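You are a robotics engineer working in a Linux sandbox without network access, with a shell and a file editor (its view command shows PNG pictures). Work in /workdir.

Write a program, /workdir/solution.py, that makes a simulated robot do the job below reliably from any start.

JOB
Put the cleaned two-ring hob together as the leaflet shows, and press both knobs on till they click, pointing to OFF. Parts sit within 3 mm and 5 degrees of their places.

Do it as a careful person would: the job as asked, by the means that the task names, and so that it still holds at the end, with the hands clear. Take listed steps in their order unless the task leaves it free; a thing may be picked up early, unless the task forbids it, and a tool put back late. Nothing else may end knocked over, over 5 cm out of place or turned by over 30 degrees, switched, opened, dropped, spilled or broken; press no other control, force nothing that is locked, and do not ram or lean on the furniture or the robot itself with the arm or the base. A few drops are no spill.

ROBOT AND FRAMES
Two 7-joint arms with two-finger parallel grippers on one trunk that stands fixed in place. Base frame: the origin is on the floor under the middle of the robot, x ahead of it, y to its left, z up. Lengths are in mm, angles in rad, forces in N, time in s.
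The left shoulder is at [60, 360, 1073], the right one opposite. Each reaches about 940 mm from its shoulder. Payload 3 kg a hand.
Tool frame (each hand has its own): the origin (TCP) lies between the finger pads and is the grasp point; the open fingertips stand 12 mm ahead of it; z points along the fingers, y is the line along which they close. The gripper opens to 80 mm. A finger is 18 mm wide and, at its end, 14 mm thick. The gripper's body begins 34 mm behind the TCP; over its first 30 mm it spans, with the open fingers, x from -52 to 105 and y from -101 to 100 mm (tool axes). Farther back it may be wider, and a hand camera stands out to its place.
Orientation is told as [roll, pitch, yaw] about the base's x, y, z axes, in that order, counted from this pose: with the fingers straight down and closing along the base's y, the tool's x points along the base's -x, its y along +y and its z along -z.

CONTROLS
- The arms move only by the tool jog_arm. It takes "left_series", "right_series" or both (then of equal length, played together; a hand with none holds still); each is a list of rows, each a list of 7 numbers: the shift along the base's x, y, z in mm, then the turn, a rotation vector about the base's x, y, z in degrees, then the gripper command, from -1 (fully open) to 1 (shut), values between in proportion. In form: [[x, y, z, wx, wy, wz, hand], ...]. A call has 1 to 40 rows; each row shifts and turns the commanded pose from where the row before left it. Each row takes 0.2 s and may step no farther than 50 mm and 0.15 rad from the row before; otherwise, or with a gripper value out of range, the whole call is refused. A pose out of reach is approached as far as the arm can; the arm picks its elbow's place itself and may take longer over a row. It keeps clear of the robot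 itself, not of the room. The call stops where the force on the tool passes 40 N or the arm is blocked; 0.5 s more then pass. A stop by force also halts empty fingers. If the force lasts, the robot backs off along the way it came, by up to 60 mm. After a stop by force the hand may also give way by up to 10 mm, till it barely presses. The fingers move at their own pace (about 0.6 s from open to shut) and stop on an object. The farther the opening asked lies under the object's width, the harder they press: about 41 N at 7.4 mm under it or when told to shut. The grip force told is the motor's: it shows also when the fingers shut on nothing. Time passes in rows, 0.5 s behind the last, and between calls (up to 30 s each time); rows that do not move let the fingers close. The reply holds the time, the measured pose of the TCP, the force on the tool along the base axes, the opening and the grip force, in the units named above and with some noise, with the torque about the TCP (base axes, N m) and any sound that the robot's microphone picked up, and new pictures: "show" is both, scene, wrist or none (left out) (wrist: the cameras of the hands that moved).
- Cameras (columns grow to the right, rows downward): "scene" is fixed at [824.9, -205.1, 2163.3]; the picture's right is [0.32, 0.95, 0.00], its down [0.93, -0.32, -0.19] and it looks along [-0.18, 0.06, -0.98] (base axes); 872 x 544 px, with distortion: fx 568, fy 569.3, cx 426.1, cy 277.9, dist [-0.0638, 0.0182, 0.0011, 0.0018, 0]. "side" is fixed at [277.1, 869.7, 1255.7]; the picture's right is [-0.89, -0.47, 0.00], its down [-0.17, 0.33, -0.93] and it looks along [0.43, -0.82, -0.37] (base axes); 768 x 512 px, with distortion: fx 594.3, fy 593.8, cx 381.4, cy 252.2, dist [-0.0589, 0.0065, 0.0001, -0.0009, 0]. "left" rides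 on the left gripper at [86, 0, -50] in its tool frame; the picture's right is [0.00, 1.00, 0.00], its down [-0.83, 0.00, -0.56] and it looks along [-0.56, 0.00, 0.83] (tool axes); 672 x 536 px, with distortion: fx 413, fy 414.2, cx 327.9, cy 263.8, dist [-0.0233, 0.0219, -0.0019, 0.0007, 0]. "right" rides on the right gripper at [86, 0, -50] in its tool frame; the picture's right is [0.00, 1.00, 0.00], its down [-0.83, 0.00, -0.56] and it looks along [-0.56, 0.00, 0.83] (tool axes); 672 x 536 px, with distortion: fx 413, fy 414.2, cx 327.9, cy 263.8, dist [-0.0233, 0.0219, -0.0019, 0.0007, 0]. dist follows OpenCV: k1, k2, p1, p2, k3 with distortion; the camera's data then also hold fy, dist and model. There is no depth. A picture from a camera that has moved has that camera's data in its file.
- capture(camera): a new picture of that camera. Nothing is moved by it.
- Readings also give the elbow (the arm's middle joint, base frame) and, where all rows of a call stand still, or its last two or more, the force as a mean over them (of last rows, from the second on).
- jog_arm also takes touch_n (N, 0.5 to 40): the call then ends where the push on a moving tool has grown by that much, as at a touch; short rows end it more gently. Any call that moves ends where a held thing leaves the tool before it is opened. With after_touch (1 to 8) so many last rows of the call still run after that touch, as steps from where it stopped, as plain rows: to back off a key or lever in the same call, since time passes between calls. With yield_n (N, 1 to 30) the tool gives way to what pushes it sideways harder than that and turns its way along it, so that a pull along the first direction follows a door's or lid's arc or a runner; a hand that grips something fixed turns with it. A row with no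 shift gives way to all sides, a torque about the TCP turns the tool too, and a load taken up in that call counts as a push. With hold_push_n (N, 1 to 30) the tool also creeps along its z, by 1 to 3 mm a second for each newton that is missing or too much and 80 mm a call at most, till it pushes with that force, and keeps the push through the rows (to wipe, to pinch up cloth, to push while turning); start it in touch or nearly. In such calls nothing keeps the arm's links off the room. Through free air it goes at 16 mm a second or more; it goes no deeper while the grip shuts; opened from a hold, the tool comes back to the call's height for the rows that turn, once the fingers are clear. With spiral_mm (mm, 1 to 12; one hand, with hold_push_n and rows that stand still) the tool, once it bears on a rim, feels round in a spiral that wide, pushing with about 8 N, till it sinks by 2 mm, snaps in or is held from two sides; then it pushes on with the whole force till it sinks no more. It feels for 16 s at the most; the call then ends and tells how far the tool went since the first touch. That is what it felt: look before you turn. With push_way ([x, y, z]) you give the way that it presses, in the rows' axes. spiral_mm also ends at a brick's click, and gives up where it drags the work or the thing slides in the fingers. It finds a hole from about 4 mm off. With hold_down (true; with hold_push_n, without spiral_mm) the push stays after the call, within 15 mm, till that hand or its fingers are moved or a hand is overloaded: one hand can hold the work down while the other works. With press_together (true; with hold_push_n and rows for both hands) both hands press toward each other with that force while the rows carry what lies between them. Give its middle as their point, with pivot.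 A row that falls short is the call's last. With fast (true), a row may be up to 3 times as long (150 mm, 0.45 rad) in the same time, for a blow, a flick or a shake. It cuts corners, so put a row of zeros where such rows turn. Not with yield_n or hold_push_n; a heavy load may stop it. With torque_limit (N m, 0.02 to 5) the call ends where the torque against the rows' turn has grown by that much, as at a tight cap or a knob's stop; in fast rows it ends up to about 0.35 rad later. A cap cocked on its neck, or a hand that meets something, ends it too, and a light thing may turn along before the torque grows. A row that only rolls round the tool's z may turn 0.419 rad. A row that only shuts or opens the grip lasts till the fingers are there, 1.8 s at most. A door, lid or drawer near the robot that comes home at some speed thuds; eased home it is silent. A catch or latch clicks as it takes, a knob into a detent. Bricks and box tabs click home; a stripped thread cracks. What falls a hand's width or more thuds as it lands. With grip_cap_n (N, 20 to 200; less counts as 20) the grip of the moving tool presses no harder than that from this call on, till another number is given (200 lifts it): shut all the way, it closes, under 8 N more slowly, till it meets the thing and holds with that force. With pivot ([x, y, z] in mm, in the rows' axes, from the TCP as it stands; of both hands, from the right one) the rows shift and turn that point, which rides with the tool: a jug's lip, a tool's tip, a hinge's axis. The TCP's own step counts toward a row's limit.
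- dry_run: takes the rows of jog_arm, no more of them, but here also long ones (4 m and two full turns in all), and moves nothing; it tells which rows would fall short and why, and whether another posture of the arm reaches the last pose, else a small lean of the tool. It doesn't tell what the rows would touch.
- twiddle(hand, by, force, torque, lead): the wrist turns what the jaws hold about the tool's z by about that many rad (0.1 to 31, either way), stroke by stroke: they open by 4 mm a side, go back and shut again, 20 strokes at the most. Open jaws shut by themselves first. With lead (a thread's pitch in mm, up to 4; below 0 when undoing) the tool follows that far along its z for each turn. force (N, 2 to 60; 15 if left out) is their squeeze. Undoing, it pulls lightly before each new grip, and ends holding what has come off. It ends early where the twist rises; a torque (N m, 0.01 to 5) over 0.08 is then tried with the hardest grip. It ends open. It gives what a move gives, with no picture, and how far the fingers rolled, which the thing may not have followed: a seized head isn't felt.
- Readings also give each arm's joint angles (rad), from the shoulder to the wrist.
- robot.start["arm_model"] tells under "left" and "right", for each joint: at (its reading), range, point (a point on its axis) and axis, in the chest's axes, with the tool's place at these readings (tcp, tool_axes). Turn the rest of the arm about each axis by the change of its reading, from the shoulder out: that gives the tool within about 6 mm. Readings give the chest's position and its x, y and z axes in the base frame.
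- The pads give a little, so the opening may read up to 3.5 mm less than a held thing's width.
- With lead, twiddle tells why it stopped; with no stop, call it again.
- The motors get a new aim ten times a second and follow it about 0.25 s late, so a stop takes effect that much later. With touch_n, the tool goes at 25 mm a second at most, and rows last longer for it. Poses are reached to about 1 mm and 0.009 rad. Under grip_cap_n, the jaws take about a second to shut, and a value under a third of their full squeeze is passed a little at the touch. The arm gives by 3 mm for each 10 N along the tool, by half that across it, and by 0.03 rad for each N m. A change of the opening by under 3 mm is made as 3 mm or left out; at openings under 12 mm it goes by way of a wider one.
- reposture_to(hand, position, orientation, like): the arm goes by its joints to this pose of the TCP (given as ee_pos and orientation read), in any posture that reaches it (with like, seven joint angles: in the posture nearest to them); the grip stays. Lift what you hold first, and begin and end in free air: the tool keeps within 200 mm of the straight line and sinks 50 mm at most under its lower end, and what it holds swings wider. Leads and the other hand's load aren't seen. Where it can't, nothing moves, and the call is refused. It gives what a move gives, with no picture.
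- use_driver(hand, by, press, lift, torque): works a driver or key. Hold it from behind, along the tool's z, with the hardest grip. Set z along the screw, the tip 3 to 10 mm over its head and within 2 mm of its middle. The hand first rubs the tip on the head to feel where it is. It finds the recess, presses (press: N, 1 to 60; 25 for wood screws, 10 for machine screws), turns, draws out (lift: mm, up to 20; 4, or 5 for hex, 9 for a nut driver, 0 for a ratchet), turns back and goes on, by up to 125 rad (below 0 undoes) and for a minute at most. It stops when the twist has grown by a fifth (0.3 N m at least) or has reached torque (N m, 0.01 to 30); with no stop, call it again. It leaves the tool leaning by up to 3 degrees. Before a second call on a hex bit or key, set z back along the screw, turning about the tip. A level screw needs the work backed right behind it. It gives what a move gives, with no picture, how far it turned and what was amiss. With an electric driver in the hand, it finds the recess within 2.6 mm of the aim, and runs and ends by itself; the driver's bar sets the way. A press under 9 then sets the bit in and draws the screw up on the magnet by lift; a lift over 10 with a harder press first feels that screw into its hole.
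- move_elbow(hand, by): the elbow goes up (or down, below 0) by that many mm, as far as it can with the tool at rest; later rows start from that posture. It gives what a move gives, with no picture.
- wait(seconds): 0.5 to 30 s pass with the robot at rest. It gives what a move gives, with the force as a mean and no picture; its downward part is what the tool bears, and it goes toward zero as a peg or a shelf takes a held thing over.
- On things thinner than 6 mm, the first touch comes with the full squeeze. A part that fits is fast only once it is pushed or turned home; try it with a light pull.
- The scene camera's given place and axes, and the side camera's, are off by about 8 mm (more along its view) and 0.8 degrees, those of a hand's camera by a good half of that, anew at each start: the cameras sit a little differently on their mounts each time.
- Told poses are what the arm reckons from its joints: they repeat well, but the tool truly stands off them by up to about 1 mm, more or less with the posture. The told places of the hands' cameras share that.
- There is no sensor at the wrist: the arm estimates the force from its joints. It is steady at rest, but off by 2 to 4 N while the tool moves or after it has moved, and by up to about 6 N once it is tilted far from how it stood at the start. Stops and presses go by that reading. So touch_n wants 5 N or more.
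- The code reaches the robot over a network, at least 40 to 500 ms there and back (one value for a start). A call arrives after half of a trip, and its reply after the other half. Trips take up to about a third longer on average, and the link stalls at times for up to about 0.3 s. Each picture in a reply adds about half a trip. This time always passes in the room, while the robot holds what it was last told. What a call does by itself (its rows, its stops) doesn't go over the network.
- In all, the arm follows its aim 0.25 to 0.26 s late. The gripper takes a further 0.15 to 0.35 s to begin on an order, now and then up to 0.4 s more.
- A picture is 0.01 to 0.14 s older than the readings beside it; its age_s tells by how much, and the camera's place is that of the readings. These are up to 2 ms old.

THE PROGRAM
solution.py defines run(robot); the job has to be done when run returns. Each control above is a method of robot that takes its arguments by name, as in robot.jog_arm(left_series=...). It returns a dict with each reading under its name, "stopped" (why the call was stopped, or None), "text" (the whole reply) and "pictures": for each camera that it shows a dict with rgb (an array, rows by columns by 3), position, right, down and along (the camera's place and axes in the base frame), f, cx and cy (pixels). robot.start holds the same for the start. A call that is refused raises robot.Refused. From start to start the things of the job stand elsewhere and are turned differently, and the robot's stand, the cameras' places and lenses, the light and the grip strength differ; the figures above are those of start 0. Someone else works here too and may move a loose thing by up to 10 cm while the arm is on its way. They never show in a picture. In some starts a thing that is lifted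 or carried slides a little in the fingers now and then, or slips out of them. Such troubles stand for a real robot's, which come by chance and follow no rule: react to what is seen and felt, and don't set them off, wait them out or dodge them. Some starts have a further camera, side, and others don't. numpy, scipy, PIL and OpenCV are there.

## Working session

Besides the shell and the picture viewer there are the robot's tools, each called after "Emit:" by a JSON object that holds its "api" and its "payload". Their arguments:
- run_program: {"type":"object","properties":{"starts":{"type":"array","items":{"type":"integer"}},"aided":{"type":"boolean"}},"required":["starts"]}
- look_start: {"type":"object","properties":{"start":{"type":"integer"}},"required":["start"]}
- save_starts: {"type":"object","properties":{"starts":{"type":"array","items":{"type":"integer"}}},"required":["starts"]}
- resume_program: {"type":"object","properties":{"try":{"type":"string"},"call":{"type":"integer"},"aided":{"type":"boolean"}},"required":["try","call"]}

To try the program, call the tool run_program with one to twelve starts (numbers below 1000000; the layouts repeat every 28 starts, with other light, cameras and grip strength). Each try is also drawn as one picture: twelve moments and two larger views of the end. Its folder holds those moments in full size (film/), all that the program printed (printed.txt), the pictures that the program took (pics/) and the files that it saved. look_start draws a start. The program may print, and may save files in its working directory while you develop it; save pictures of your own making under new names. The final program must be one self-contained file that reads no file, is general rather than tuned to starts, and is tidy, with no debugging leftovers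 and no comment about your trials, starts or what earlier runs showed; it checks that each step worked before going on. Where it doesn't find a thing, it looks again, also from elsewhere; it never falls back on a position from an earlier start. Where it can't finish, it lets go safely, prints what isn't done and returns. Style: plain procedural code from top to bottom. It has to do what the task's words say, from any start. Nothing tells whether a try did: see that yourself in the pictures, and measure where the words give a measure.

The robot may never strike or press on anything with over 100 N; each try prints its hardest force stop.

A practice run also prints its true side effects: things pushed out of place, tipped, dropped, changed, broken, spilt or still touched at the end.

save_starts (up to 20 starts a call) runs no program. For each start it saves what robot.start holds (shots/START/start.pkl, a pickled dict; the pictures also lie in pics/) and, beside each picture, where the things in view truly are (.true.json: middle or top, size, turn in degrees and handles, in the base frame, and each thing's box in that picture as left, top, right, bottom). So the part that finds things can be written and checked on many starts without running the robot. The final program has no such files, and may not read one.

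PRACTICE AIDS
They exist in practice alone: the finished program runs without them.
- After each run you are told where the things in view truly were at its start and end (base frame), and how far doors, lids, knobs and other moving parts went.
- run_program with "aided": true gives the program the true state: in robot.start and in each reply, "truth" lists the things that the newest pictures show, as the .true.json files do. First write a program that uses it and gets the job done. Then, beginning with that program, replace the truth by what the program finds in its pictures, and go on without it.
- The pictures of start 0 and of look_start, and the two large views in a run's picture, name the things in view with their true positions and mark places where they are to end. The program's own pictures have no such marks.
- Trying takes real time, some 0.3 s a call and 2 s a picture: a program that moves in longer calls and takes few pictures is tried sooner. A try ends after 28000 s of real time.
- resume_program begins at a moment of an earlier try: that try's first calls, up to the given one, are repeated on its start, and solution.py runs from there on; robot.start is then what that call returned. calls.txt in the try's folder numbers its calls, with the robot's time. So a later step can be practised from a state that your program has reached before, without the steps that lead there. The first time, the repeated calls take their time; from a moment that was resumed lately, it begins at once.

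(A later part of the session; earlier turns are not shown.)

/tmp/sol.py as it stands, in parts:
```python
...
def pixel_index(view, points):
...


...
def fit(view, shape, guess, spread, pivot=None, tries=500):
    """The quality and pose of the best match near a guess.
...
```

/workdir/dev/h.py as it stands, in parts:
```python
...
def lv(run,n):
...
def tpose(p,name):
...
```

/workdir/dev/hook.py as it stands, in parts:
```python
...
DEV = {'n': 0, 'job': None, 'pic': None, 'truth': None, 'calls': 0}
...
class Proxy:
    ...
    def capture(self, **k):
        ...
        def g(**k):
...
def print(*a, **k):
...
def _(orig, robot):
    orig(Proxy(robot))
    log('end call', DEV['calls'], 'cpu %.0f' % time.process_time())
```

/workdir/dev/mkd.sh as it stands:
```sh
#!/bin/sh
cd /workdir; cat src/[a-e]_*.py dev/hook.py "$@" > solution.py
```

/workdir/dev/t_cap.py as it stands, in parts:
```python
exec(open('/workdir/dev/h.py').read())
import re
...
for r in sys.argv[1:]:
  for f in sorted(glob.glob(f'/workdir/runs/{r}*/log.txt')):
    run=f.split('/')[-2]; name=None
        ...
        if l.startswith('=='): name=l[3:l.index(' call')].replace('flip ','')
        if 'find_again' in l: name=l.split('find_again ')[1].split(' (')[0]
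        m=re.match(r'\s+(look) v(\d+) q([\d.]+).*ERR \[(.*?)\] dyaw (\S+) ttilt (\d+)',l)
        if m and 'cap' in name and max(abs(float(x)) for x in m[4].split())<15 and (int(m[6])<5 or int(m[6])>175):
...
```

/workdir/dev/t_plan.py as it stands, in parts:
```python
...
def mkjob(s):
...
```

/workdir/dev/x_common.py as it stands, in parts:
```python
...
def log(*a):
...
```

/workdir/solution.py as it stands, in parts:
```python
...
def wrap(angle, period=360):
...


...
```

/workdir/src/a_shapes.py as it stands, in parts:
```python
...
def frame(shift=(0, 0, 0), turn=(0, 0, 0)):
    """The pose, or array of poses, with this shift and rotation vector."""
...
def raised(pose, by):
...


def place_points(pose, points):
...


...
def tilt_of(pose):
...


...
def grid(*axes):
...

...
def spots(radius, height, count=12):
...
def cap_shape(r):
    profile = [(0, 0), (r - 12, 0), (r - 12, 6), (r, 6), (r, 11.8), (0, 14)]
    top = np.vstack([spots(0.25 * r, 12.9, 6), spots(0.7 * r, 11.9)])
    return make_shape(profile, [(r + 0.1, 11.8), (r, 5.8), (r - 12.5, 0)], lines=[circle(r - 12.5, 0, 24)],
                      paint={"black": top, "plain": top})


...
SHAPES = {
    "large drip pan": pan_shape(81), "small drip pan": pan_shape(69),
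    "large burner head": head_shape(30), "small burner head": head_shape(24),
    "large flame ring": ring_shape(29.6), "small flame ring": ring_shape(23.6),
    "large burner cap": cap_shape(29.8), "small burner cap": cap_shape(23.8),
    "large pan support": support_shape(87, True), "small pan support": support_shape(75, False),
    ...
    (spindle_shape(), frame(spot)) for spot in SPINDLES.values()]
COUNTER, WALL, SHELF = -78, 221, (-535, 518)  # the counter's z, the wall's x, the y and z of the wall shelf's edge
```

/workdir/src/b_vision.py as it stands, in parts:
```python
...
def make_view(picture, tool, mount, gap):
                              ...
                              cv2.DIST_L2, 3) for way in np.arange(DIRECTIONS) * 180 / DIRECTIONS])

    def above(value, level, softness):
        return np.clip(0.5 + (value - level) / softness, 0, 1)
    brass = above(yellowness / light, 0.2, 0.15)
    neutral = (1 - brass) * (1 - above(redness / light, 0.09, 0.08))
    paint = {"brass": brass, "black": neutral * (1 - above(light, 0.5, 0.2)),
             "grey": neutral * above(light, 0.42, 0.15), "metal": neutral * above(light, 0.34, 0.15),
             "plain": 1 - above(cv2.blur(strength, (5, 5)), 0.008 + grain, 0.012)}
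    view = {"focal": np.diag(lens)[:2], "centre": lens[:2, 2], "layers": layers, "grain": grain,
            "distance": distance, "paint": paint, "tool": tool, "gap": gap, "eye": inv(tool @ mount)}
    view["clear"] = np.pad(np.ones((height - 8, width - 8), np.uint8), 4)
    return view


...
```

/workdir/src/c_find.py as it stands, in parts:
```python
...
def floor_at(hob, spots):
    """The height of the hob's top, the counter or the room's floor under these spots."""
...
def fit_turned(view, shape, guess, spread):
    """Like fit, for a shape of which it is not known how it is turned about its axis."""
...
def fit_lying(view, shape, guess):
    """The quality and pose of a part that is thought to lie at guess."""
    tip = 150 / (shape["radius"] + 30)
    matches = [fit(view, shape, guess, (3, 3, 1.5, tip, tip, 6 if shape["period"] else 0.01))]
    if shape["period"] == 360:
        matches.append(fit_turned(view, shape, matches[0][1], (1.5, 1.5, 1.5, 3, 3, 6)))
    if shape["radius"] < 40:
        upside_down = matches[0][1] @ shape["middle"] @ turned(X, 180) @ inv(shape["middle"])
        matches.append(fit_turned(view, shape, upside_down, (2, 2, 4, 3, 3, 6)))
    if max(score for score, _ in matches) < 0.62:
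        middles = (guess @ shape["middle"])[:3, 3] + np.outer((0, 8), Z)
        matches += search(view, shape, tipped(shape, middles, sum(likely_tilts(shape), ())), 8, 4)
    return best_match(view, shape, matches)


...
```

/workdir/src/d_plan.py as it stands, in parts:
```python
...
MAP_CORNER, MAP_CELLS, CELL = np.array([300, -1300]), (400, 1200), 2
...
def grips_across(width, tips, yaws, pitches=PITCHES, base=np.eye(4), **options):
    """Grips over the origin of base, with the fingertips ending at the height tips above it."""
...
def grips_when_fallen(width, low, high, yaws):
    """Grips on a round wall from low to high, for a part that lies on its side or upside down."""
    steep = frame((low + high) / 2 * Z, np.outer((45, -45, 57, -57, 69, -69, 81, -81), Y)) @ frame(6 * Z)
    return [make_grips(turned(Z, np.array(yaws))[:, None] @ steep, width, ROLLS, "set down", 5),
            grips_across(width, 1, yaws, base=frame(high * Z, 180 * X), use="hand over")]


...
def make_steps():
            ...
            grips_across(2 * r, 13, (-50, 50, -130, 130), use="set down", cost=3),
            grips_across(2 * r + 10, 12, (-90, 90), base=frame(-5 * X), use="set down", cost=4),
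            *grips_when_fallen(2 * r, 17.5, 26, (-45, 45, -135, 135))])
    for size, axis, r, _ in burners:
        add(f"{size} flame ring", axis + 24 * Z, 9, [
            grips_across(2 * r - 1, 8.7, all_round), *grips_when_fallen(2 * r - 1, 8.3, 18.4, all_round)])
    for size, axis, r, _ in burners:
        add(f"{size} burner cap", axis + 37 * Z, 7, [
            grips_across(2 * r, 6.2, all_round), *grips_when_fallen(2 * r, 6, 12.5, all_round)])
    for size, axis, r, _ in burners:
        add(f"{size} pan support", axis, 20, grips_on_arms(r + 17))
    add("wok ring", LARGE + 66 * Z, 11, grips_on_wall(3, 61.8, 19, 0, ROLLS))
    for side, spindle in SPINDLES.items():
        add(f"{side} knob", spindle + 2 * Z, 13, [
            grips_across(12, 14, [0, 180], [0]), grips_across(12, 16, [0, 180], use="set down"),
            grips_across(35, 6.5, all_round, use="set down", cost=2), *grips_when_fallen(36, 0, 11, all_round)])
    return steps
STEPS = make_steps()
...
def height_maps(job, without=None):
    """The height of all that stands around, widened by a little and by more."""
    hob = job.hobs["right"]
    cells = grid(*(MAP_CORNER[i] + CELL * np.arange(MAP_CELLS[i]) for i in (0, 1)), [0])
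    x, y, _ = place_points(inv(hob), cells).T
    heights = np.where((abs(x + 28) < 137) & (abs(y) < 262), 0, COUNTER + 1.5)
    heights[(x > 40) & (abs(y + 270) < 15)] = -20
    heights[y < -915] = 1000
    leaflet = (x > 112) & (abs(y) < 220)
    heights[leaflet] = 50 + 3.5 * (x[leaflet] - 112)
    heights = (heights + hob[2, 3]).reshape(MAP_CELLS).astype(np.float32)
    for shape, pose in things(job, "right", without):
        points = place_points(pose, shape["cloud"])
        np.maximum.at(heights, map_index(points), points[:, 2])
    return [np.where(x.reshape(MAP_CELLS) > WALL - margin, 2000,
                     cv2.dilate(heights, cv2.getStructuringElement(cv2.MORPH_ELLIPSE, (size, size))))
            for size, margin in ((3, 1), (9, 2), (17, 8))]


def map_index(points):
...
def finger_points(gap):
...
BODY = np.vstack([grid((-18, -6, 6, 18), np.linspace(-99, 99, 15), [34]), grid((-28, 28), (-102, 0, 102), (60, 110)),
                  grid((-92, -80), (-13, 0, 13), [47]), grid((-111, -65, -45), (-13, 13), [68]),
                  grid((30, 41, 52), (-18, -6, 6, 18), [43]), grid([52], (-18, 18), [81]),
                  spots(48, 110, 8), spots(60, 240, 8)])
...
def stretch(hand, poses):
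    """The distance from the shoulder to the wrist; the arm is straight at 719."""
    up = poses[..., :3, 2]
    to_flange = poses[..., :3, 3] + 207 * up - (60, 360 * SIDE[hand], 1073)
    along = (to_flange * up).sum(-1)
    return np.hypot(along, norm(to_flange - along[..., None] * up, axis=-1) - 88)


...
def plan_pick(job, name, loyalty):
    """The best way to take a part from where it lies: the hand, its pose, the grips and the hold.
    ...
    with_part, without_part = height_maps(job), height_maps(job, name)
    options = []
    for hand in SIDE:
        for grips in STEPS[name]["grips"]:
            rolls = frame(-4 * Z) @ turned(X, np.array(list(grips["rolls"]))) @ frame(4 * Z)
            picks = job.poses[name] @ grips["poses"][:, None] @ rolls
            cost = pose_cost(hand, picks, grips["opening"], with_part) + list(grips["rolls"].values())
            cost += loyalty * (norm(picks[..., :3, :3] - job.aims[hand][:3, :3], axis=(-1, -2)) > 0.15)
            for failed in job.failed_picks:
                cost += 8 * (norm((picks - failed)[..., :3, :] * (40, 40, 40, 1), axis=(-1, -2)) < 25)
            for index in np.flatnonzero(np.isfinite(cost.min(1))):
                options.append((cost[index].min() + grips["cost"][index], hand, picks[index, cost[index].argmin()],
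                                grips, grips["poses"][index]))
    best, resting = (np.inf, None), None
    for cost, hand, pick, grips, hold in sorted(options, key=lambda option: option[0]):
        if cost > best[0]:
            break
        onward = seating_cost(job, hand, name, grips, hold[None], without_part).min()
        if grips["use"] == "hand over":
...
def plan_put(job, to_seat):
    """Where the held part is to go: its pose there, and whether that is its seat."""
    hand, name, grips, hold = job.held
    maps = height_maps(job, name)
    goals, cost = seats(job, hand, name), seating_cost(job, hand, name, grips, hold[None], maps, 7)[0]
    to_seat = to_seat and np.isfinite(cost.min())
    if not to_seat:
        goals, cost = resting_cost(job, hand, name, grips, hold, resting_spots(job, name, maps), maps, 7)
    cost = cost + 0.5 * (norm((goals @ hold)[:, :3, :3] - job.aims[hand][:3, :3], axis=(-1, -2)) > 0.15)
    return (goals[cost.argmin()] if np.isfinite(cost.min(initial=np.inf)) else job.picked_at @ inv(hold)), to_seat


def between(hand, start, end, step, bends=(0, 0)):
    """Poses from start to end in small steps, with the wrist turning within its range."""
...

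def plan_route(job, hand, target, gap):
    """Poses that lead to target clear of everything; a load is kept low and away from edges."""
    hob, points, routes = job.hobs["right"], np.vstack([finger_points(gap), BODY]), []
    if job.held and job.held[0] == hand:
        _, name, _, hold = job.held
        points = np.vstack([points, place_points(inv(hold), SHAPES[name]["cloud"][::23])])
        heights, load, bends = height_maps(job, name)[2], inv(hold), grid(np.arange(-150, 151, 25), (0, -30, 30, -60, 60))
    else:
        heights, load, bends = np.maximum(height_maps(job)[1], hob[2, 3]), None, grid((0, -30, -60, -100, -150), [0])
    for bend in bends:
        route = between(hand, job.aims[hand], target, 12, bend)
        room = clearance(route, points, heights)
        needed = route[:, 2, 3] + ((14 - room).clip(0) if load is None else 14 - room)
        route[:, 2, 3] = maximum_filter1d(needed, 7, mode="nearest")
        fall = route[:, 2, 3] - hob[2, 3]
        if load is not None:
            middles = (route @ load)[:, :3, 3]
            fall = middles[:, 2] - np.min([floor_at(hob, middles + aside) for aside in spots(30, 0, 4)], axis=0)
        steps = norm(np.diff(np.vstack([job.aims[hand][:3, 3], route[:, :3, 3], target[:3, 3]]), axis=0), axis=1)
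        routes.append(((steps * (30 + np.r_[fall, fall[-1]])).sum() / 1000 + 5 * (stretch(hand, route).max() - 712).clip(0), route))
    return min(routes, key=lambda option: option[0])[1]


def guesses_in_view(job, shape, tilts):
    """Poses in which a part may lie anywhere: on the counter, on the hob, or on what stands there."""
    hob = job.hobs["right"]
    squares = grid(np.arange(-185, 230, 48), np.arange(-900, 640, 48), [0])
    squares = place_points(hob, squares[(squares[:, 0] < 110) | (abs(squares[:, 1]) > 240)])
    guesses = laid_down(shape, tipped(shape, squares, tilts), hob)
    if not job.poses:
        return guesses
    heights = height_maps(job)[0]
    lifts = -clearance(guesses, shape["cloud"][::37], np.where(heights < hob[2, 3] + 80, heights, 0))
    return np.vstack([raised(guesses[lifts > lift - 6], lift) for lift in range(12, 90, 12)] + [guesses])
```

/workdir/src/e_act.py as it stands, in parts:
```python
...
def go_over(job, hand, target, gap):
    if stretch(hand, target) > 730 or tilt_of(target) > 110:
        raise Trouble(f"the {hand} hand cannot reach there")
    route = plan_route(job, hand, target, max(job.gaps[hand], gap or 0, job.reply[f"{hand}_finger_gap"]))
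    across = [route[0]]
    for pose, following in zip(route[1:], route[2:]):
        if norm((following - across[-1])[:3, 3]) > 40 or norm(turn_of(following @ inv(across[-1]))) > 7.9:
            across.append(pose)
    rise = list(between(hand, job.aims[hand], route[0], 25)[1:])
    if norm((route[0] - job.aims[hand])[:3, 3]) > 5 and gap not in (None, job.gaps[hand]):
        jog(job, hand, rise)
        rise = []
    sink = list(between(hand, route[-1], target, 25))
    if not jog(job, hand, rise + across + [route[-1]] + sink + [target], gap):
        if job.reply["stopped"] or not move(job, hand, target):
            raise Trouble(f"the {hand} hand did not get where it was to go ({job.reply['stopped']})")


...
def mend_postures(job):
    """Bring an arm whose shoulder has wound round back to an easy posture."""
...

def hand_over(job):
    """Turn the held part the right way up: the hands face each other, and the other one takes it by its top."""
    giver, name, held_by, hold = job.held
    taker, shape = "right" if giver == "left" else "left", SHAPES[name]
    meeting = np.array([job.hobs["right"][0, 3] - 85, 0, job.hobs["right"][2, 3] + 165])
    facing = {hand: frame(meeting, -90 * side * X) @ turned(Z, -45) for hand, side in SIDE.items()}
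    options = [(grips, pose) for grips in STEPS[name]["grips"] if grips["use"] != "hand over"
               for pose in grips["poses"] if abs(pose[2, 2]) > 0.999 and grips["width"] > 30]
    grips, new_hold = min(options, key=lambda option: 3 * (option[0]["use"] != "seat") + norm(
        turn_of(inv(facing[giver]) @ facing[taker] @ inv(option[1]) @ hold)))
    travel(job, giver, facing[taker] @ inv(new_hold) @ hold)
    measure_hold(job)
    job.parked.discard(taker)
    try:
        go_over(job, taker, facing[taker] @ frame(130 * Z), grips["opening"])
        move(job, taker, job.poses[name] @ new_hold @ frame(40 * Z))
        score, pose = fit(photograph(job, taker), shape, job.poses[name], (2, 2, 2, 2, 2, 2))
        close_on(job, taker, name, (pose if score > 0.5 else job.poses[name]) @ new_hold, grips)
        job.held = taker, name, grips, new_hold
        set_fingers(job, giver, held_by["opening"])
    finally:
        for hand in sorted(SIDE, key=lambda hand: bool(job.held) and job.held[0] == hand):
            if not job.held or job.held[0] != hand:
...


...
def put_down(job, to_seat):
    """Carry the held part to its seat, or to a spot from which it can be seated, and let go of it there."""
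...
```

View /tmp/a.png

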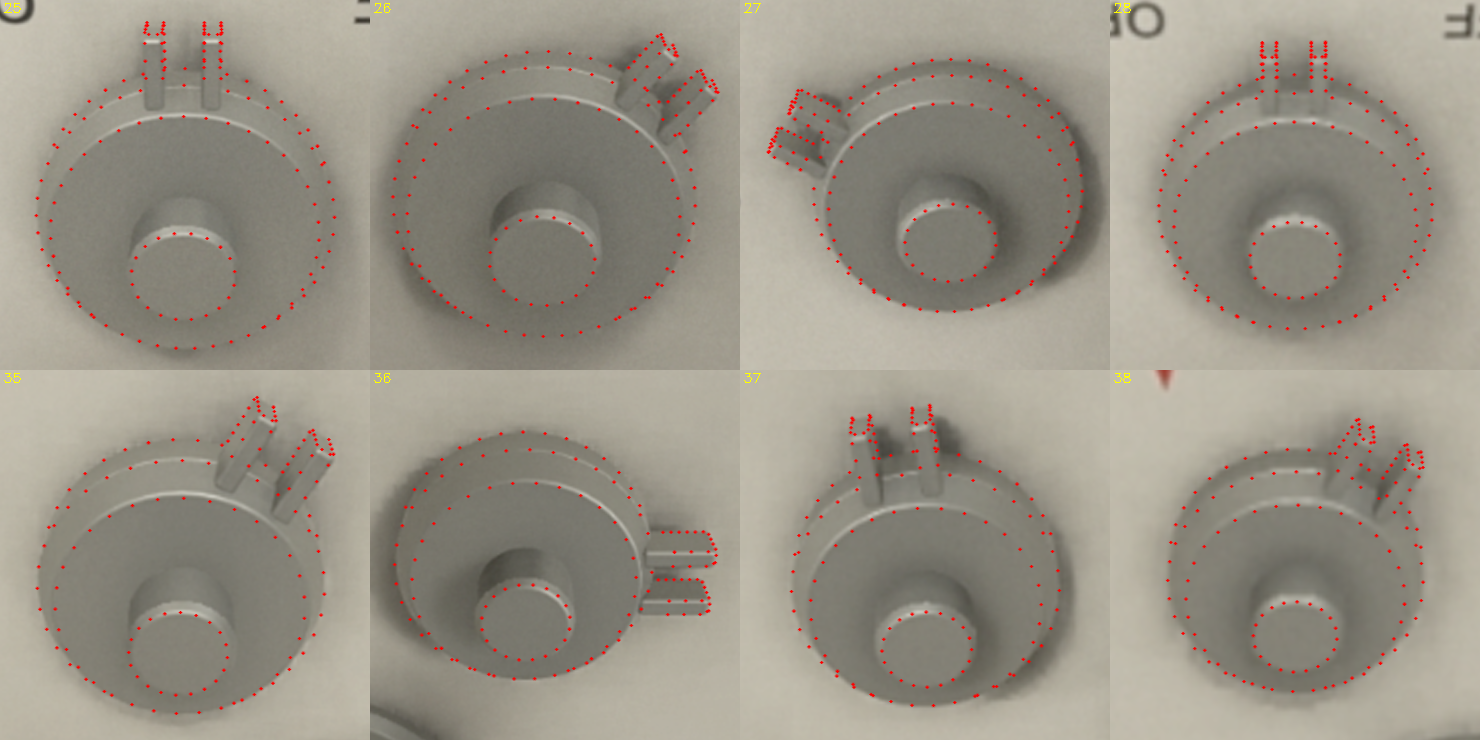

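```bash
cd /workdir && export OMP_NUM_THREADS=1 && python - <<'E'
s=open('src/a_shapes.py').read()
s=s.replace('''    top = np.vstack([spots(0.25 * r, 12.9, 6), spots(0.7 * r, 11.9)])
''','''    top = np.vstack([spots(0.25 * r, 12.9, 6), spots(0.7 * r, 11.9)])
    no_spigot = spots(r - 12.5, 17.8, 18)
''').replace('''paint={"black": top, "plain": top})''','''paint={"black": top, "plain": no_spigot})''')
open('src/a_shapes.py','w').write(s)
E
cat > /tmp/t3.py <<'E'
exec(open('/workdir/dev/h.py').read())
import re
for r in sys.argv[1:]:
  for f in sorted(glob.glob(f'/workdir/runs/{r}*/log.txt')):
    run=f.split('/')[-2]; name=None
    for l in open(f):
        if l.startswith('=='): name=l[3:l.index(' call')].replace('flip ','')
        if 'find_again' in l: name=l.split('find_again ')[1].split(' (')[0]
        m=re.match(r'\s+(look) v(\d+) q([\d.]+).*ERR \[(.*?)\] dyaw (\S+) ttilt (\d+)',l)
        if m and 'cap' in name and max(abs(float(x)) for x in m[4].split())<15 and (int(m[6])<5 or int(m[6])>175):
            p,v=lv(run,int(m[2])); T=tpose(p,name); sh=SHAPES[name]
            bare=dict(sh,all=(sh['all'][0],{}))
            a=fit(v,bare,raised(T,-4.7*(int(m[6])>90)),(3,3,1.5,2.5,2.5,.01))
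            pts=place_points(v['eye']@a[1],sh['all'][1]['plain']); idx=pixel_index(v,pts)
            L=v['layers']; dx, dy = cv2.Sobel(L, -1, 1, 0) / 8, cv2.Sobel(L, -1, 0, 1) / 8
            st=np.sqrt(np.hypot((dx*dx-dy*dy).sum(2),2*(dx*dy).sum(2))); b=cv2.blur(st,(5,5))[idx]
            dist=v['distance'].min(0)[idx]
            print(run,m[2],name[0],m[6].rjust(3),'grain %.1f'%(1e3*v['grain']),'str pct',np.percentile(b,[25,50,75])*1e3,'dist<2.5 %.2f'%(dist<2.5).mean(),'plain %.2f'%v['paint']['plain'][idx].mean())
E
python /tmp/t3.py 015 017 | sort -k4,4n -s | awk '{print}' | tail -48
```

```text
015_start1 42 l   0 grain 1.5 str pct [1.83 2.24 2.5 ] dist<2.5 0.11 plain 1.00
015_start1 45 l   0 grain 1.8 str pct [1.55 1.85 2.35] dist<2.5 0.00 plain 1.00
015_start1 46 s   0 grain 1.7 str pct [2.39 2.65 2.98] dist<2.5 0.06 plain 1.00
015_start1 49 s   0 grain 1.7 str pct [1.62 1.85 1.9 ] dist<2.5 0.00 plain 1.00
015_start10 44 l   0 grain 2.0 str pct [2.88 3.27 3.83] dist<2.5 0.11 plain 0.99
015_start10 47 l   0 grain 2.3 str pct [2.73 3.16 3.44] dist<2.5 0.00 plain 1.00
015_start10 48 s   0 grain 1.6 str pct [1.52 1.86 2.05] dist<2.5 0.11 plain 0.96
015_start10 51 s   0 grain 1.6 str pct [1.27 1.54 1.8 ] dist<2.5 0.00 plain 1.00
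015_start11 42 l   0 grain 1.7 str pct [2.5  2.71 2.98] dist<2.5 0.11 plain 1.00
015_start11 45 l   0 grain 1.8 str pct [1.81 2.16 2.5 ] dist<2.5 0.00 plain 1.00
015_start11 46 s   0 grain 1.7 str pct [1.73 2.04 2.33] dist<2.5 0.00 plain 1.00
015_start11 49 s   0 grain 1.5 str pct [1.35 1.5  1.75] dist<2.5 0.00 plain 1.00
015_start3 44 l   0 grain 2.4 str pct [3.74 4.5  4.9 ] dist<2.5 0.33 plain 0.97
015_start3 47 l   0 grain 2.5 str pct [2.95 3.15 3.57] dist<2.5 0.00 plain 1.00
015_start3 48 s   0 grain 3.2 str pct [3.81 4.15 4.47] dist<2.5 0.00 plain 0.99
015_start3 51 s   0 grain 3.0 str pct [3.47 4.25 4.61] dist<2.5 0.00 plain 0.99
015_start4 42 l   0 grain 2.2 str pct [3.18 3.52 4.19] dist<2.5 0.22 plain 0.99
015_start4 45 l   0 grain 2.3 str pct [2.28 2.61 3.06] dist<2.5 0.00 plain 1.00
015_start4 46 s   0 grain 2.9 str pct [3.2  3.46 4.21] dist<2.5 0.00 plain 1.00
015_start4 49 s   0 grain 2.6 str pct [3.09 3.39 3.76] dist<2.5 0.00 plain 1.00
015_start5 47 l   0 grain 1.7 str pct [2.46 2.8  3.11] dist<2.5 0.33 plain 0.99
015_start5 50 l   0 grain 2.0 str pct [2.15 2.38 2.82] dist<2.5 0.00 plain 1.00
015_start6 46 l   0 grain 2.0 str pct [2.81 3.06 3.24] dist<2.5 0.00 plain 1.00
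015_start6 49 l   0 grain 2.4 str pct [2.76 3.1  3.4 ] dist<2.5 0.00 plain 1.00
015_start6 52 s   0 grain 2.1 str pct [1.61 1.81 2.02] dist<2.5 0.00 plain 1.00
015_start6 55 s   0 grain 1.7 str pct [2.07 2.4  2.49] dist<2.5 0.00 plain 1.00
015_start7 62 l   0 grain 2.8 str pct [4.54 5.24 5.87] dist<2.5 0.28 plain 0.95
015_start7 65 l   0 grain 3.0 str pct [3.8  4.32 4.45] dist<2.5 0.00 plain 1.00
015_start7 69 s   0 grain 1.5 str pct [1.26 1.58 1.64] dist<2.5 0.00 plain 1.00
017_start3 15 s   0 grain 3.1 str pct [3.17 3.55 3.95] dist<2.5 0.00 plain 1.00
017_start3 25 l   0 grain 2.9 str pct [4.43 4.78 6.01] dist<2.5 0.28 plain 0.95
017_start3 87 l   0 grain 2.4 str pct [2.81 3.11 3.32] dist<2.5 0.00 plain 1.00
015_start5 55 s 180 grain 2.3 str pct [5.12 6.73 9.28] dist<2.5 0.78 plain 0.75
015_start5 58 s 180 grain 2.1 str pct [5.34 6.99 8.16] dist<2.5 0.89 plain 0.75
017_start3 31 l 180 grain 2.3 str pct [6.56 7.31 9.17] dist<2.5 1.00 plain 0.66
017_start3 32 l 180 grain 2.3 str pct [ 9.2  11.01 14.62] dist<2.5 1.00 plain 0.38
017_start3 33 l 180 grain 2.6 str pct [ 8.38 11.06 17.69] dist<2.5 0.94 plain 0.41
017_start3 34 l 180 grain 2.9 str pct [ 8.78  9.5  10.57] dist<2.5 1.00 plain 0.53
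017_start3 80 l 180 grain 2.9 str pct [7.42 8.86 9.57] dist<2.5 0.83 plain 0.65
017_start3 81 l 180 grain 2.5 str pct [ 9.7  11.47 14.9 ] dist<2.5 1.00 plain 0.37
017_start3 89 s 180 grain 3.1 str pct [6.21 7.33 8.75] dist<2.5 0.78 plain 0.76
017_start3 90 s 180 grain 3.4 str pct [5.1  5.47 7.43] dist<2.5 0.44 plain 0.88
017_start3 93 s 180 grain 2.8 str pct [5.66 7.6  9.11] dist<2.5 0.83 plain 0.76
```

```bash
cd /workdir && export OMP_NUM_THREADS=1 && python - <<'E'
s=open('src/b_vision.py').read()
s=s.replace('''             "plain": 1 - above(cv2.blur(strength, (5, 5)), 0.008 + grain, 0.012)}''','''             "plain": above(distance.min(0), 2.5, 2)}''')
open('src/b_vision.py','w').write(s)

s=open('src/d_plan.py').read()
s=s.replace('''            grips_across(width, 1, yaws, base=frame(high * Z, 180 * X), use="hand over")]''','''            grips_across(width, 2, yaws, base=frame(high * Z, 180 * X), use="hand over")]''')
s=s.replace("*grips_when_fallen(2 * r, 6, 12.5, all_round)","*grips_when_fallen(2 * r, 5, 13.5, all_round)")
s=s.replace('''    cost = cost + 0.5 * (norm((goals @ hold)[:, :3, :3] - job.aims[hand][:3, :3], axis=(-1, -2)) > 0.15)
''','''    cost = cost + 0.5 * apart(goals @ hold, raised(job.aims[hand], -15), 25)
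''')
s=s.replace('''            for failed in job.failed_picks:
                cost += 8 * (norm((picks - failed)[..., :3, :] * (40, 40, 40, 1), axis=(-1, -2)) < 25)
''','''            for failed in job.failed_picks:
                cost += 8 * (norm((picks - failed)[..., :3, :] * (40, 40, 40, 1), axis=(-1, -2)) < 25)
''')
open('src/d_plan.py','w').write(s)
E
python dev/t_cap.py 015 017 012
```

```text
015_start5 55 small burner cap 180 up 0.46 -0.00 down 0.79 0.25  d 0.46 [ 0.34 -0.42  0.25]
015_start5 58 small burner cap 180 up 0.51 -0.00 down 0.84 0.31  d 0.48 [0.6  0.14 0.38]
017_start3 31 large burner cap 180 up 0.38 -0.00 down 0.86 0.40  d 0.68 [-0.54 -0.13 -0.34]
017_start3 32 large burner cap 180 up 0.33 -0.00 down 0.87 0.47  d 0.77 [-0.37 -0.35 -0.42]
017_start3 33 large burner cap 180 up 0.40 -0.00 down 0.86 0.43  d 0.68 [-0.53 -0.22 -0.49]
017_start3 34 large burner cap 180 up 0.35 -0.00 down 0.85 0.49  d 0.75 [-0.23  0.2  -2.09]
017_start3 80 large burner cap 180 up 0.38 -0.00 down 0.84 0.33  d 0.62 [-0.46 -0.12 -0.32]
017_start3 81 large burner cap 180 up 0.38 -0.00 down 0.85 0.45  d 0.70 [-0.47 -0.47 -0.35]
017_start3 89 small burner cap 180 up 0.54 -0.00 down 0.82 0.36  d 0.46 [ 0.27  0.38 -0.14]
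017_start3 90 small burner cap 180 up 0.67 -0.00 down 0.75 -0.00  d 0.08 [ 0.27  0.56 -0.57]
017_start3 93 small burner cap 180 up 0.45 -0.00 down 0.85 0.31  d 0.55 [-0.18  0.49 -0.53]
012_start27 43 large burner cap 0 up 0.70 -0.00 down 0.70 -0.01  d -0.01 [ 0.45 -0.71  4.13]
upright [-0.45 -0.41 -0.19 -0.01] 44 inverted [0.08 0.46 0.62 0.77]
```

```bash
cd /workdir && export OMP_NUM_THREADS=1 && python - <<'E'
s=open('src/d_plan.py').read()
s=s.replace('''    cost = cost + 0.5 * apart(goals @ hold, raised(job.aims[hand], -15), 25)
''','''    cost = cost + 1.5 * (norm((goals @ hold - job.aims[hand])[:, :2] * (70, 70, 70, 1), axis=(-1, -2)) > 12)
''')
a=s.index("def plan_route"); b=s.index("def guesses_in_view")
s=s[:a]+'''def plan_route(job, hand, target, gap):
    """Poses that lead to target clear of everything; a load is kept low and away from edges."""
    hob, points, routes = job.hobs["right"], np.vstack([finger_points(gap), BODY]), []
    if job.held and job.held[0] == hand:
        _, name, _, hold = job.held
        points = np.vstack([points, place_points(inv(hold), SHAPES[name]["cloud"][::23])])
        heights, load, bends = height_maps(job, name)[2], inv(hold), grid(np.arange(-150, 151, 25), (0, -30, 30, -60, 60))
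    else:
        heights, load, bends = np.maximum(height_maps(job)[1], hob[2, 3]), None, grid((0, -30, -60, -100, -150), [0])
    for bend in bends:
        route = between(hand, job.aims[hand], target, 12, bend)
        swept = place_points(route, points)
        under = heights[map_index(swept)]
        room = (swept[..., 2] - np.where(under < WALL_TOP, under, 0)).min(1)
        needed = route[:, 2, 3] + ((14 - room).clip(0) if load is None else 14 - room)
        route[:, 2, 3] = maximum_filter1d(needed, 7, mode="nearest")
        fall = route[:, 2, 3] - hob[2, 3]
        if load is not None:
            middles = (route @ load)[:, :3, 3]
            fall = middles[:, 2] - np.min([floor_at(hob, middles + aside) for aside in spots(30, 0, 4)], axis=0)
        steps = norm(np.diff(np.vstack([job.aims[hand][:3, 3], route[:, :3, 3], target[:3, 3]]), axis=0), axis=1)
        routes.append(((steps * (30 + np.r_[fall, fall[-1]])).sum() / 1000 + 20 * (under >= WALL_TOP).any(1).sum()
                       + 5 * (stretch(hand, route).max() - 712).clip(0), route))
    return min(routes, key=lambda option: option[0])[1]


'''+s[b:]
s=s.replace("    heights[y < -915] = 1000\n","")
s=s.replace('''    return [np.where(x.reshape(MAP_CELLS) > WALL - margin, 2000,
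''','''    return [np.where(np.maximum(x - WALL, SIDE_WALL - y).reshape(MAP_CELLS) > -margin, WALL_TOP,
''')
open('src/d_plan.py','w').write(s)
s=open('src/a_shapes.py').read()
s=s.replace('''COUNTER, WALL, SHELF = -78, 221, (-535, 518)  # the counter's z, the wall's x, the y and z of the wall shelf's edge''',
'''COUNTER, WALL, SIDE_WALL, WALL_TOP = -78, 221, -915, 2000  # z, x, y, z
SHELF = (-535, 518)  # y and z of the wall shelf's lower edge''')
open('src/a_shapes.py','w').write(s)
s=open('src/c_find.py').read()
s=s.replace('''        matches.append(fit_turned(view, shape, upside_down, (2, 2, 4, 3, 3, 6)))
''','''        score, pose = fit_turned(view, shape, upside_down, (2, 2, 4, 3, 3, 6))
        matches.append((score - 0.06, pose))
''')
open('src/c_find.py','w').write(s)
s=open('src/e_act.py').read()
s=s.replace("tilt_of(target) > 110","tilt_of(target) > 125")
s=s.replace('''                hand_over(job)
            put_down(job, to_seat=failures < 2)
''','''                hand_over(job)
                mend_postures(job)
            put_down(job, to_seat=failures < 2)
''')
open('src/e_act.py','w').write(s)
E
cat > dev/t_route.py <<'E'
exec(open('/workdir/dev/t_plan.py').read().split("if __name__")[0])
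for s in map(int,sys.argv[1:]):
    job=mkjob(s); out=[]; t0=time.time()
    for n in STEPS:
        if n not in job.poses: continue
        if job.poses[n][2,3]<819: job.poses[n][2,3]=820
        for it in range(3):
            pl=plan_pick(job,n,.5)
            if pl is None: out.append('NOPICK '+n); break
            h=pl[0]; job.aims[h]=raised(pl[1],25); job.held=(h,n,pl[2],pl[3]); job.picked_at=pl[1]; g,seat=plan_put(job,True)
            tgt=raised(g@pl[3],(STEPS[n]['way in'] if seat else 4)+10); r=plan_route(job,h,tgt,pl[2]['width'])
            m=(r@inv(pl[3]))[:,:3,3]; fall=m[:,2]-floor_at(job.hobs['left'],m)
            pts=np.vstack([finger_points(pl[2]['width']),BODY,place_points(inv(pl[3]),SHAPES[n]['cloud'][::23])])
            wall=950-place_points(r,pts)[...,0].max()
            if fall.max()>135 or wall<8 or stretch(h,r).max()>712: out.append('%s%s: fall %.0f/%.0f wall %.0f reach %.0f'%(n[0],n.split()[-1],np.median(fall),fall.max(),wall,stretch(h,r).max()))
            job.held=None; job.poses[n]=g
            if seat: break
    print(s,'%.0fs'%(time.time()-t0),' | '.join(out),flush=True)
E
(python dev/t_route.py $(seq 0 13) > /tmp/p1.txt 2>&1 & python dev/t_route.py $(seq 14 27) > /tmp/p2.txt 2>&1; wait; cat /tmp/p1.txt /tmp/p2.txt)
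```

```text
0 3s lsupport: fall 77/141 wall 134 reach 646 | wring: fall 83/160 wall 10 reach 709
1 3s lsupport: fall 77/140 wall 134 reach 647 | wring: fall 80/156 wall 30 reach 712
2 3s lsupport: fall 77/141 wall 134 reach 647 | wring: fall 80/156 wall 14 reach 705
3 3s lsupport: fall 77/141 wall 134 reach 646 | ssupport: fall 65/140 wall 146 reach 577 | wring: fall 80/156 wall 62 reach 714
4 3s lsupport: fall 65/140 wall 134 reach 647 | wring: fall 80/156 wall 45 reach 700
5 3s lsupport: fall 65/140 wall 134 reach 647 | wring: fall 83/158 wall 21 reach 709
6 3s lsupport: fall 65/140 wall 134 reach 618 | wring: fall 80/156 wall 28 reach 702
7 3s lsupport: fall 65/140 wall 134 reach 647 | wring: fall 83/158 wall 16 reach 708
8 3s lsupport: fall 65/140 wall 134 reach 647 | wring: fall 82/158 wall 35 reach 697 | lknob: fall 15/91 wall 3 reach 701
9 3s lsupport: fall 77/141 wall 134 reach 646 | wring: fall 80/156 wall 6 reach 706
10 3s lsupport: fall 77/141 wall 134 reach 670 | wring: fall 83/160 wall 23 reach 709 | lknob: fall 15/91 wall 8 reach 684
11 2s lsupport: fall 77/141 wall 134 reach 647 | wring: fall 83/158 wall 14 reach 695
12 3s lsupport: fall 77/141 wall 134 reach 647 | wring: fall 80/156 wall 18 reach 700
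13 3s lsupport: fall 77/141 wall 134 reach 647 | wring: fall 80/156 wall 38 reach 711
14 3s lsupport: fall 77/141 wall 134 reach 647 | wring: fall 80/156 wall 39 reach 695
15 3s lsupport: fall 65/140 wall 134 reach 647 | wring: fall 80/156 wall 32 reach 712
16 3s lsupport: fall 77/141 wall 134 reach 647 | wring: fall 83/159 wall 26 reach 691
17 3s lsupport: fall 65/140 wall 134 reach 647 | ssupport: fall 65/140 wall 146 reach 584 | wring: fall 80/156 wall 54 reach 700
18 3s lsupport: fall 77/141 wall 134 reach 647 | wring: fall 80/156 wall 56 reach 671
19 3s lsupport: fall 77/141 wall 134 reach 670 | ssupport: fall 77/141 wall 146 reach 574 | wring: fall 86/164 wall 25 reach 709 | lknob: fall 30/120 wall 30 reach 713
20 3s lsupport: fall 77/141 wall 134 reach 647 | wring: fall 80/156 wall 26 reach 694
21 3s lsupport: fall 65/140 wall 134 reach 639 | wring: fall 82/160 wall 28 reach 708
22 3s lcap: fall 56/108 wall 6 reach 692 | lsupport: fall 77/141 wall 134 reach 647 | wring: fall 80/156 wall 26 reach 694
23 3s lsupport: fall 77/141 wall 134 reach 647 | wring: fall 80/156 wall 18 reach 712
24 3s lsupport: fall 77/141 wall 134 reach 647 | wring: fall 80/156 wall 26 reach 694
25 3s lsupport: fall 77/141 wall 134 reach 647 | wring: fall 80/156 wall 26 reach 694
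26 3s lsupport: fall 77/141 wall 134 reach 647 | ssupport: fall 77/140 wall 146 reach 584 | wring: fall 80/156 wall 37 reach 692
27 3s wring: fall 80/156 wall 26 reach 694
```

```bash
cd /workdir && ls runs/017_start3 | grep -v "^v[0-9]\|^o[0-9]\|^job" ; ls runs/017_start3/film | head -30; ls runs/017_start3/pics | head -5; grep -h "left the tool" runs/015*/log.txt | cut -c1-260 | head -14; du -sh runs; df -h /workdir | tail -1
```

```text
calls.txt
film
film.png
log.txt
pics
printed.txt
solution.py
00_0s.png
01_25s.png
02_66s.png
03_121s.png
04_172s.png
05_215s.png
06_296s.png
07_366s.png
08_515s.png
09_641s.png
10_840s.png
11_889s.png
000_left.json
000_left.png
000_right.json
000_right.png
000_scene.json
      #84 r {} [ 577.3 -647.3  887.2] F [0.2, -1.2, -0.1] gap 47.9 stopped in row 5 (right hand): the held thing left the tool; the commanded pose is now the measured one []
      SHORT #84 right goal (577.9,-646.5,887.0 y-43.1 t0.5) now (577.3,-647.3,887.2 y-43.2 t0.7) q [-0.239, 0.393, -0.271, 2.07, 0.155, 0.688, 0.145] elbow [244.0, -428.0, 1335.0] reach 503 ["right joints allow a turn about the tool's z of: [2.443, -4.538]", '
      #191 l {} [609.2 275.9 923. ] F [-2.7, -0.2, -2.8] gap 0.0 stopped in row 5 (left hand): the held thing left the tool; the commanded pose is now the measured one []
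      SHORT #191 left goal (609.1,276.0,926.3 y42.6 t0.2) now (609.2,275.9,923.0 y42.9 t0.1) q [0.583, 0.248, -0.435, 2.189, 0.157, 0.731, 0.791] elbow [204.0, 306.0, 1361.0] reach 472 ["left joints allow a turn about the tool's z of: [4.538, -1.745]", 'stoppe
      #203 l {} [605.5 273.2 926.9] F [-0.3, 1.1, -2.2] gap 0.0 stopped in row 6 (left hand): the held thing left the tool; the commanded pose is now the measured one []
      SHORT #203 left goal (605.3,273.0,926.6 y43.1 t0.3) now (605.5,273.2,926.9 y43.0 t0.2) q [0.586, 0.232, -0.435, 2.199, 0.15, 0.738, 0.801] elbow [199.9, 308.0, 1363.0] reach 468 ["left joints allow a turn about the tool's z of: [4.538, -1.745]", 'stopped
      #224 r {} [ 788.8 -660.6  880.3] F [-0.8, 2.4, -0.7] gap 0.0 stopped in row 5 (right hand): the held thing left the tool; the commanded pose is now the measured one []
      SHORT #224 right goal (788.6,-660.8,880.7 y60.0 t0.2) now (788.8,-660.6,880.3 y60.1 t0.4) q [-0.351, 1.044, -0.073, 0.929, 0.061, 1.169, -1.461] elbow [353.0, -474.1, 1160.9] reach 700 ["right joints allow a turn about the tool's z of: [3.665, -2.269]", 
      #186 r {} [ 721.1 -518.6  930.6] F [0.4, 0.1, -0.7] gap 0.0 stopped in row 10 (right hand): the held thing left the tool; the commanded pose is now the measured one []
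      SHORT #186 right goal (729.7,-214.7,970.5 y0.0 t0.3) now (721.1,-518.6,930.6 y-45.6 t5.5) q [-0.131, 0.564, -0.148, 1.635, 0.208, 0.981, 0.421] elbow [294.1, -403.0, 1297.0] reach 676 ["right joints allow a turn about the tool's z of: [1.745, -4.538]", '
PRINT small burner cap: the right hand did not get where it was to go (stopped in row 10 (right hand): the held thing left the tool; the commanded pose is now the measured one)
      #102 l {} [595.7 513.7 938.1] F [0.3, 0.8, 0.7] gap 33.4 stopped in row 4 (left hand): the held thing left the tool; the commanded pose is now the measured one []
      SHORT #102 left goal (675.0,-79.8,937.3 y40.5 t0.9) now (595.7,513.7,938.1 y-154.3 t0.6) q [-0.014, 0.208, -0.269, 2.183, 0.087, 0.75, -3.033] elbow [203.0, 384.1, 1365.9] reach 671 ["left joints allow a turn about the tool's z of: [0.698, -5.76]", 'stop
PRINT small burner head: the left hand did not get where it was to go (stopped in row 4 (left hand): the held thing left the tool; the commanded pose is now the measured one)
2.4G	runs
/dev/vda        252G  4.0G   78G   5% /
```

```bash
cd /workdir && cat > dev/inject.py <<'E'

INJ = {'rng': None, 'left': None, 'key': None, 'count': {}}
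_jog = Proxy.jog_arm
def _inject(self, **k):
    job = DEV['job']; h = 'left' if 'left_series' in k else 'right'
    if job is None or not job.held or job.held[0] != h or len(k) > 1 or tilt_of(job.aims[h]) > 45: return _jog(self, **k)
    if INJ['rng'] is None: INJ['rng'] = np.random.default_rng(int(abs(job.hobs['right'][:3, 3]).sum() * 1e6) % 2**31)
    rng, name = INJ['rng'], job.held[1]
    if INJ['key'] is not job.picked_at:
        INJ['key'] = job.picked_at
        INJ['left'] = (rng.integers(2, 9) if rng.random() < .4 else rng.integers(8, 24)) if rng.random() < (.6, .15, 0, 0)[INJ['count'].get(name, 0)] else 10**6
    rows = k[h + '_series']
    if INJ['left'] >= len(rows):
        INJ['left'] -= len(rows); return _jog(self, **k)
    n = INJ['left']; INJ['left'] = 10**6; INJ['count'][name] = INJ['count'].get(name, 0) + 1
    g = 1 - min(80, job.held[2]['width'] + 8) / 40
    d = _jog(self, **{h + '_series': rows[:n] + [r[:6] + [g] for r in rows[n:n + 3]]})
    log('   INJECT', name, 'at', np.array(d[h + '_ee_pos']))
    _jog(self, **{h + '_series': [[0] * 6 + [g]] * 2})
    d = dict(_jog(self, **{h + '_series': [[0] * 6 + [1]] * 3}))
    d['stopped'] = 'the held thing left the tool'
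    return d
Proxy.jog_arm = _inject
E
python - <<'E'
s=open('/workdir/dev/hook.py').read()
s=s.replace("""    log('end call',""","""    T = robot.capture(camera='scene').get('truth')
    if T:
        hy = [t for t in T if t['name'] == 'two-ring hob'][0]['centre'][1] + 10; bad = []
        for name in STEPS:
            c = (frame((729, hy, 898)) @ STEPS[name]['seat'] @ frame((-5 * ('head' in name), 0, SHAPES[name]['middle'][2, 3])))[:3, 3]
            ts = [t for t in T if t['name'] == name or ('knob' in name and 'knob' in t['name'])]
            if not ts: bad.append(name + ' unseen'); continue
            t = min(ts, key=lambda t: norm(t['centre'] - c)); e = t['centre'] - c; P = SHAPES[name]['period']
            dy = wrap(t['yaw'] + 90, P) if P else 0
            if norm(e) > 2.3 or t['tilt'] > 1.5 or abs(dy) > 3: bad.append('%s %s yaw %.0f tilt %s' % (name, e, dy, t['tilt']))
        log('VERDICT', bad or 'ok')
    log('end call',""")
open('/workdir/dev/hook.py','w').write(s)
E
sh dev/mkd.sh dev/inject.py; python -c "exec(open('solution.py').read())"
```

```text
(no output)
```

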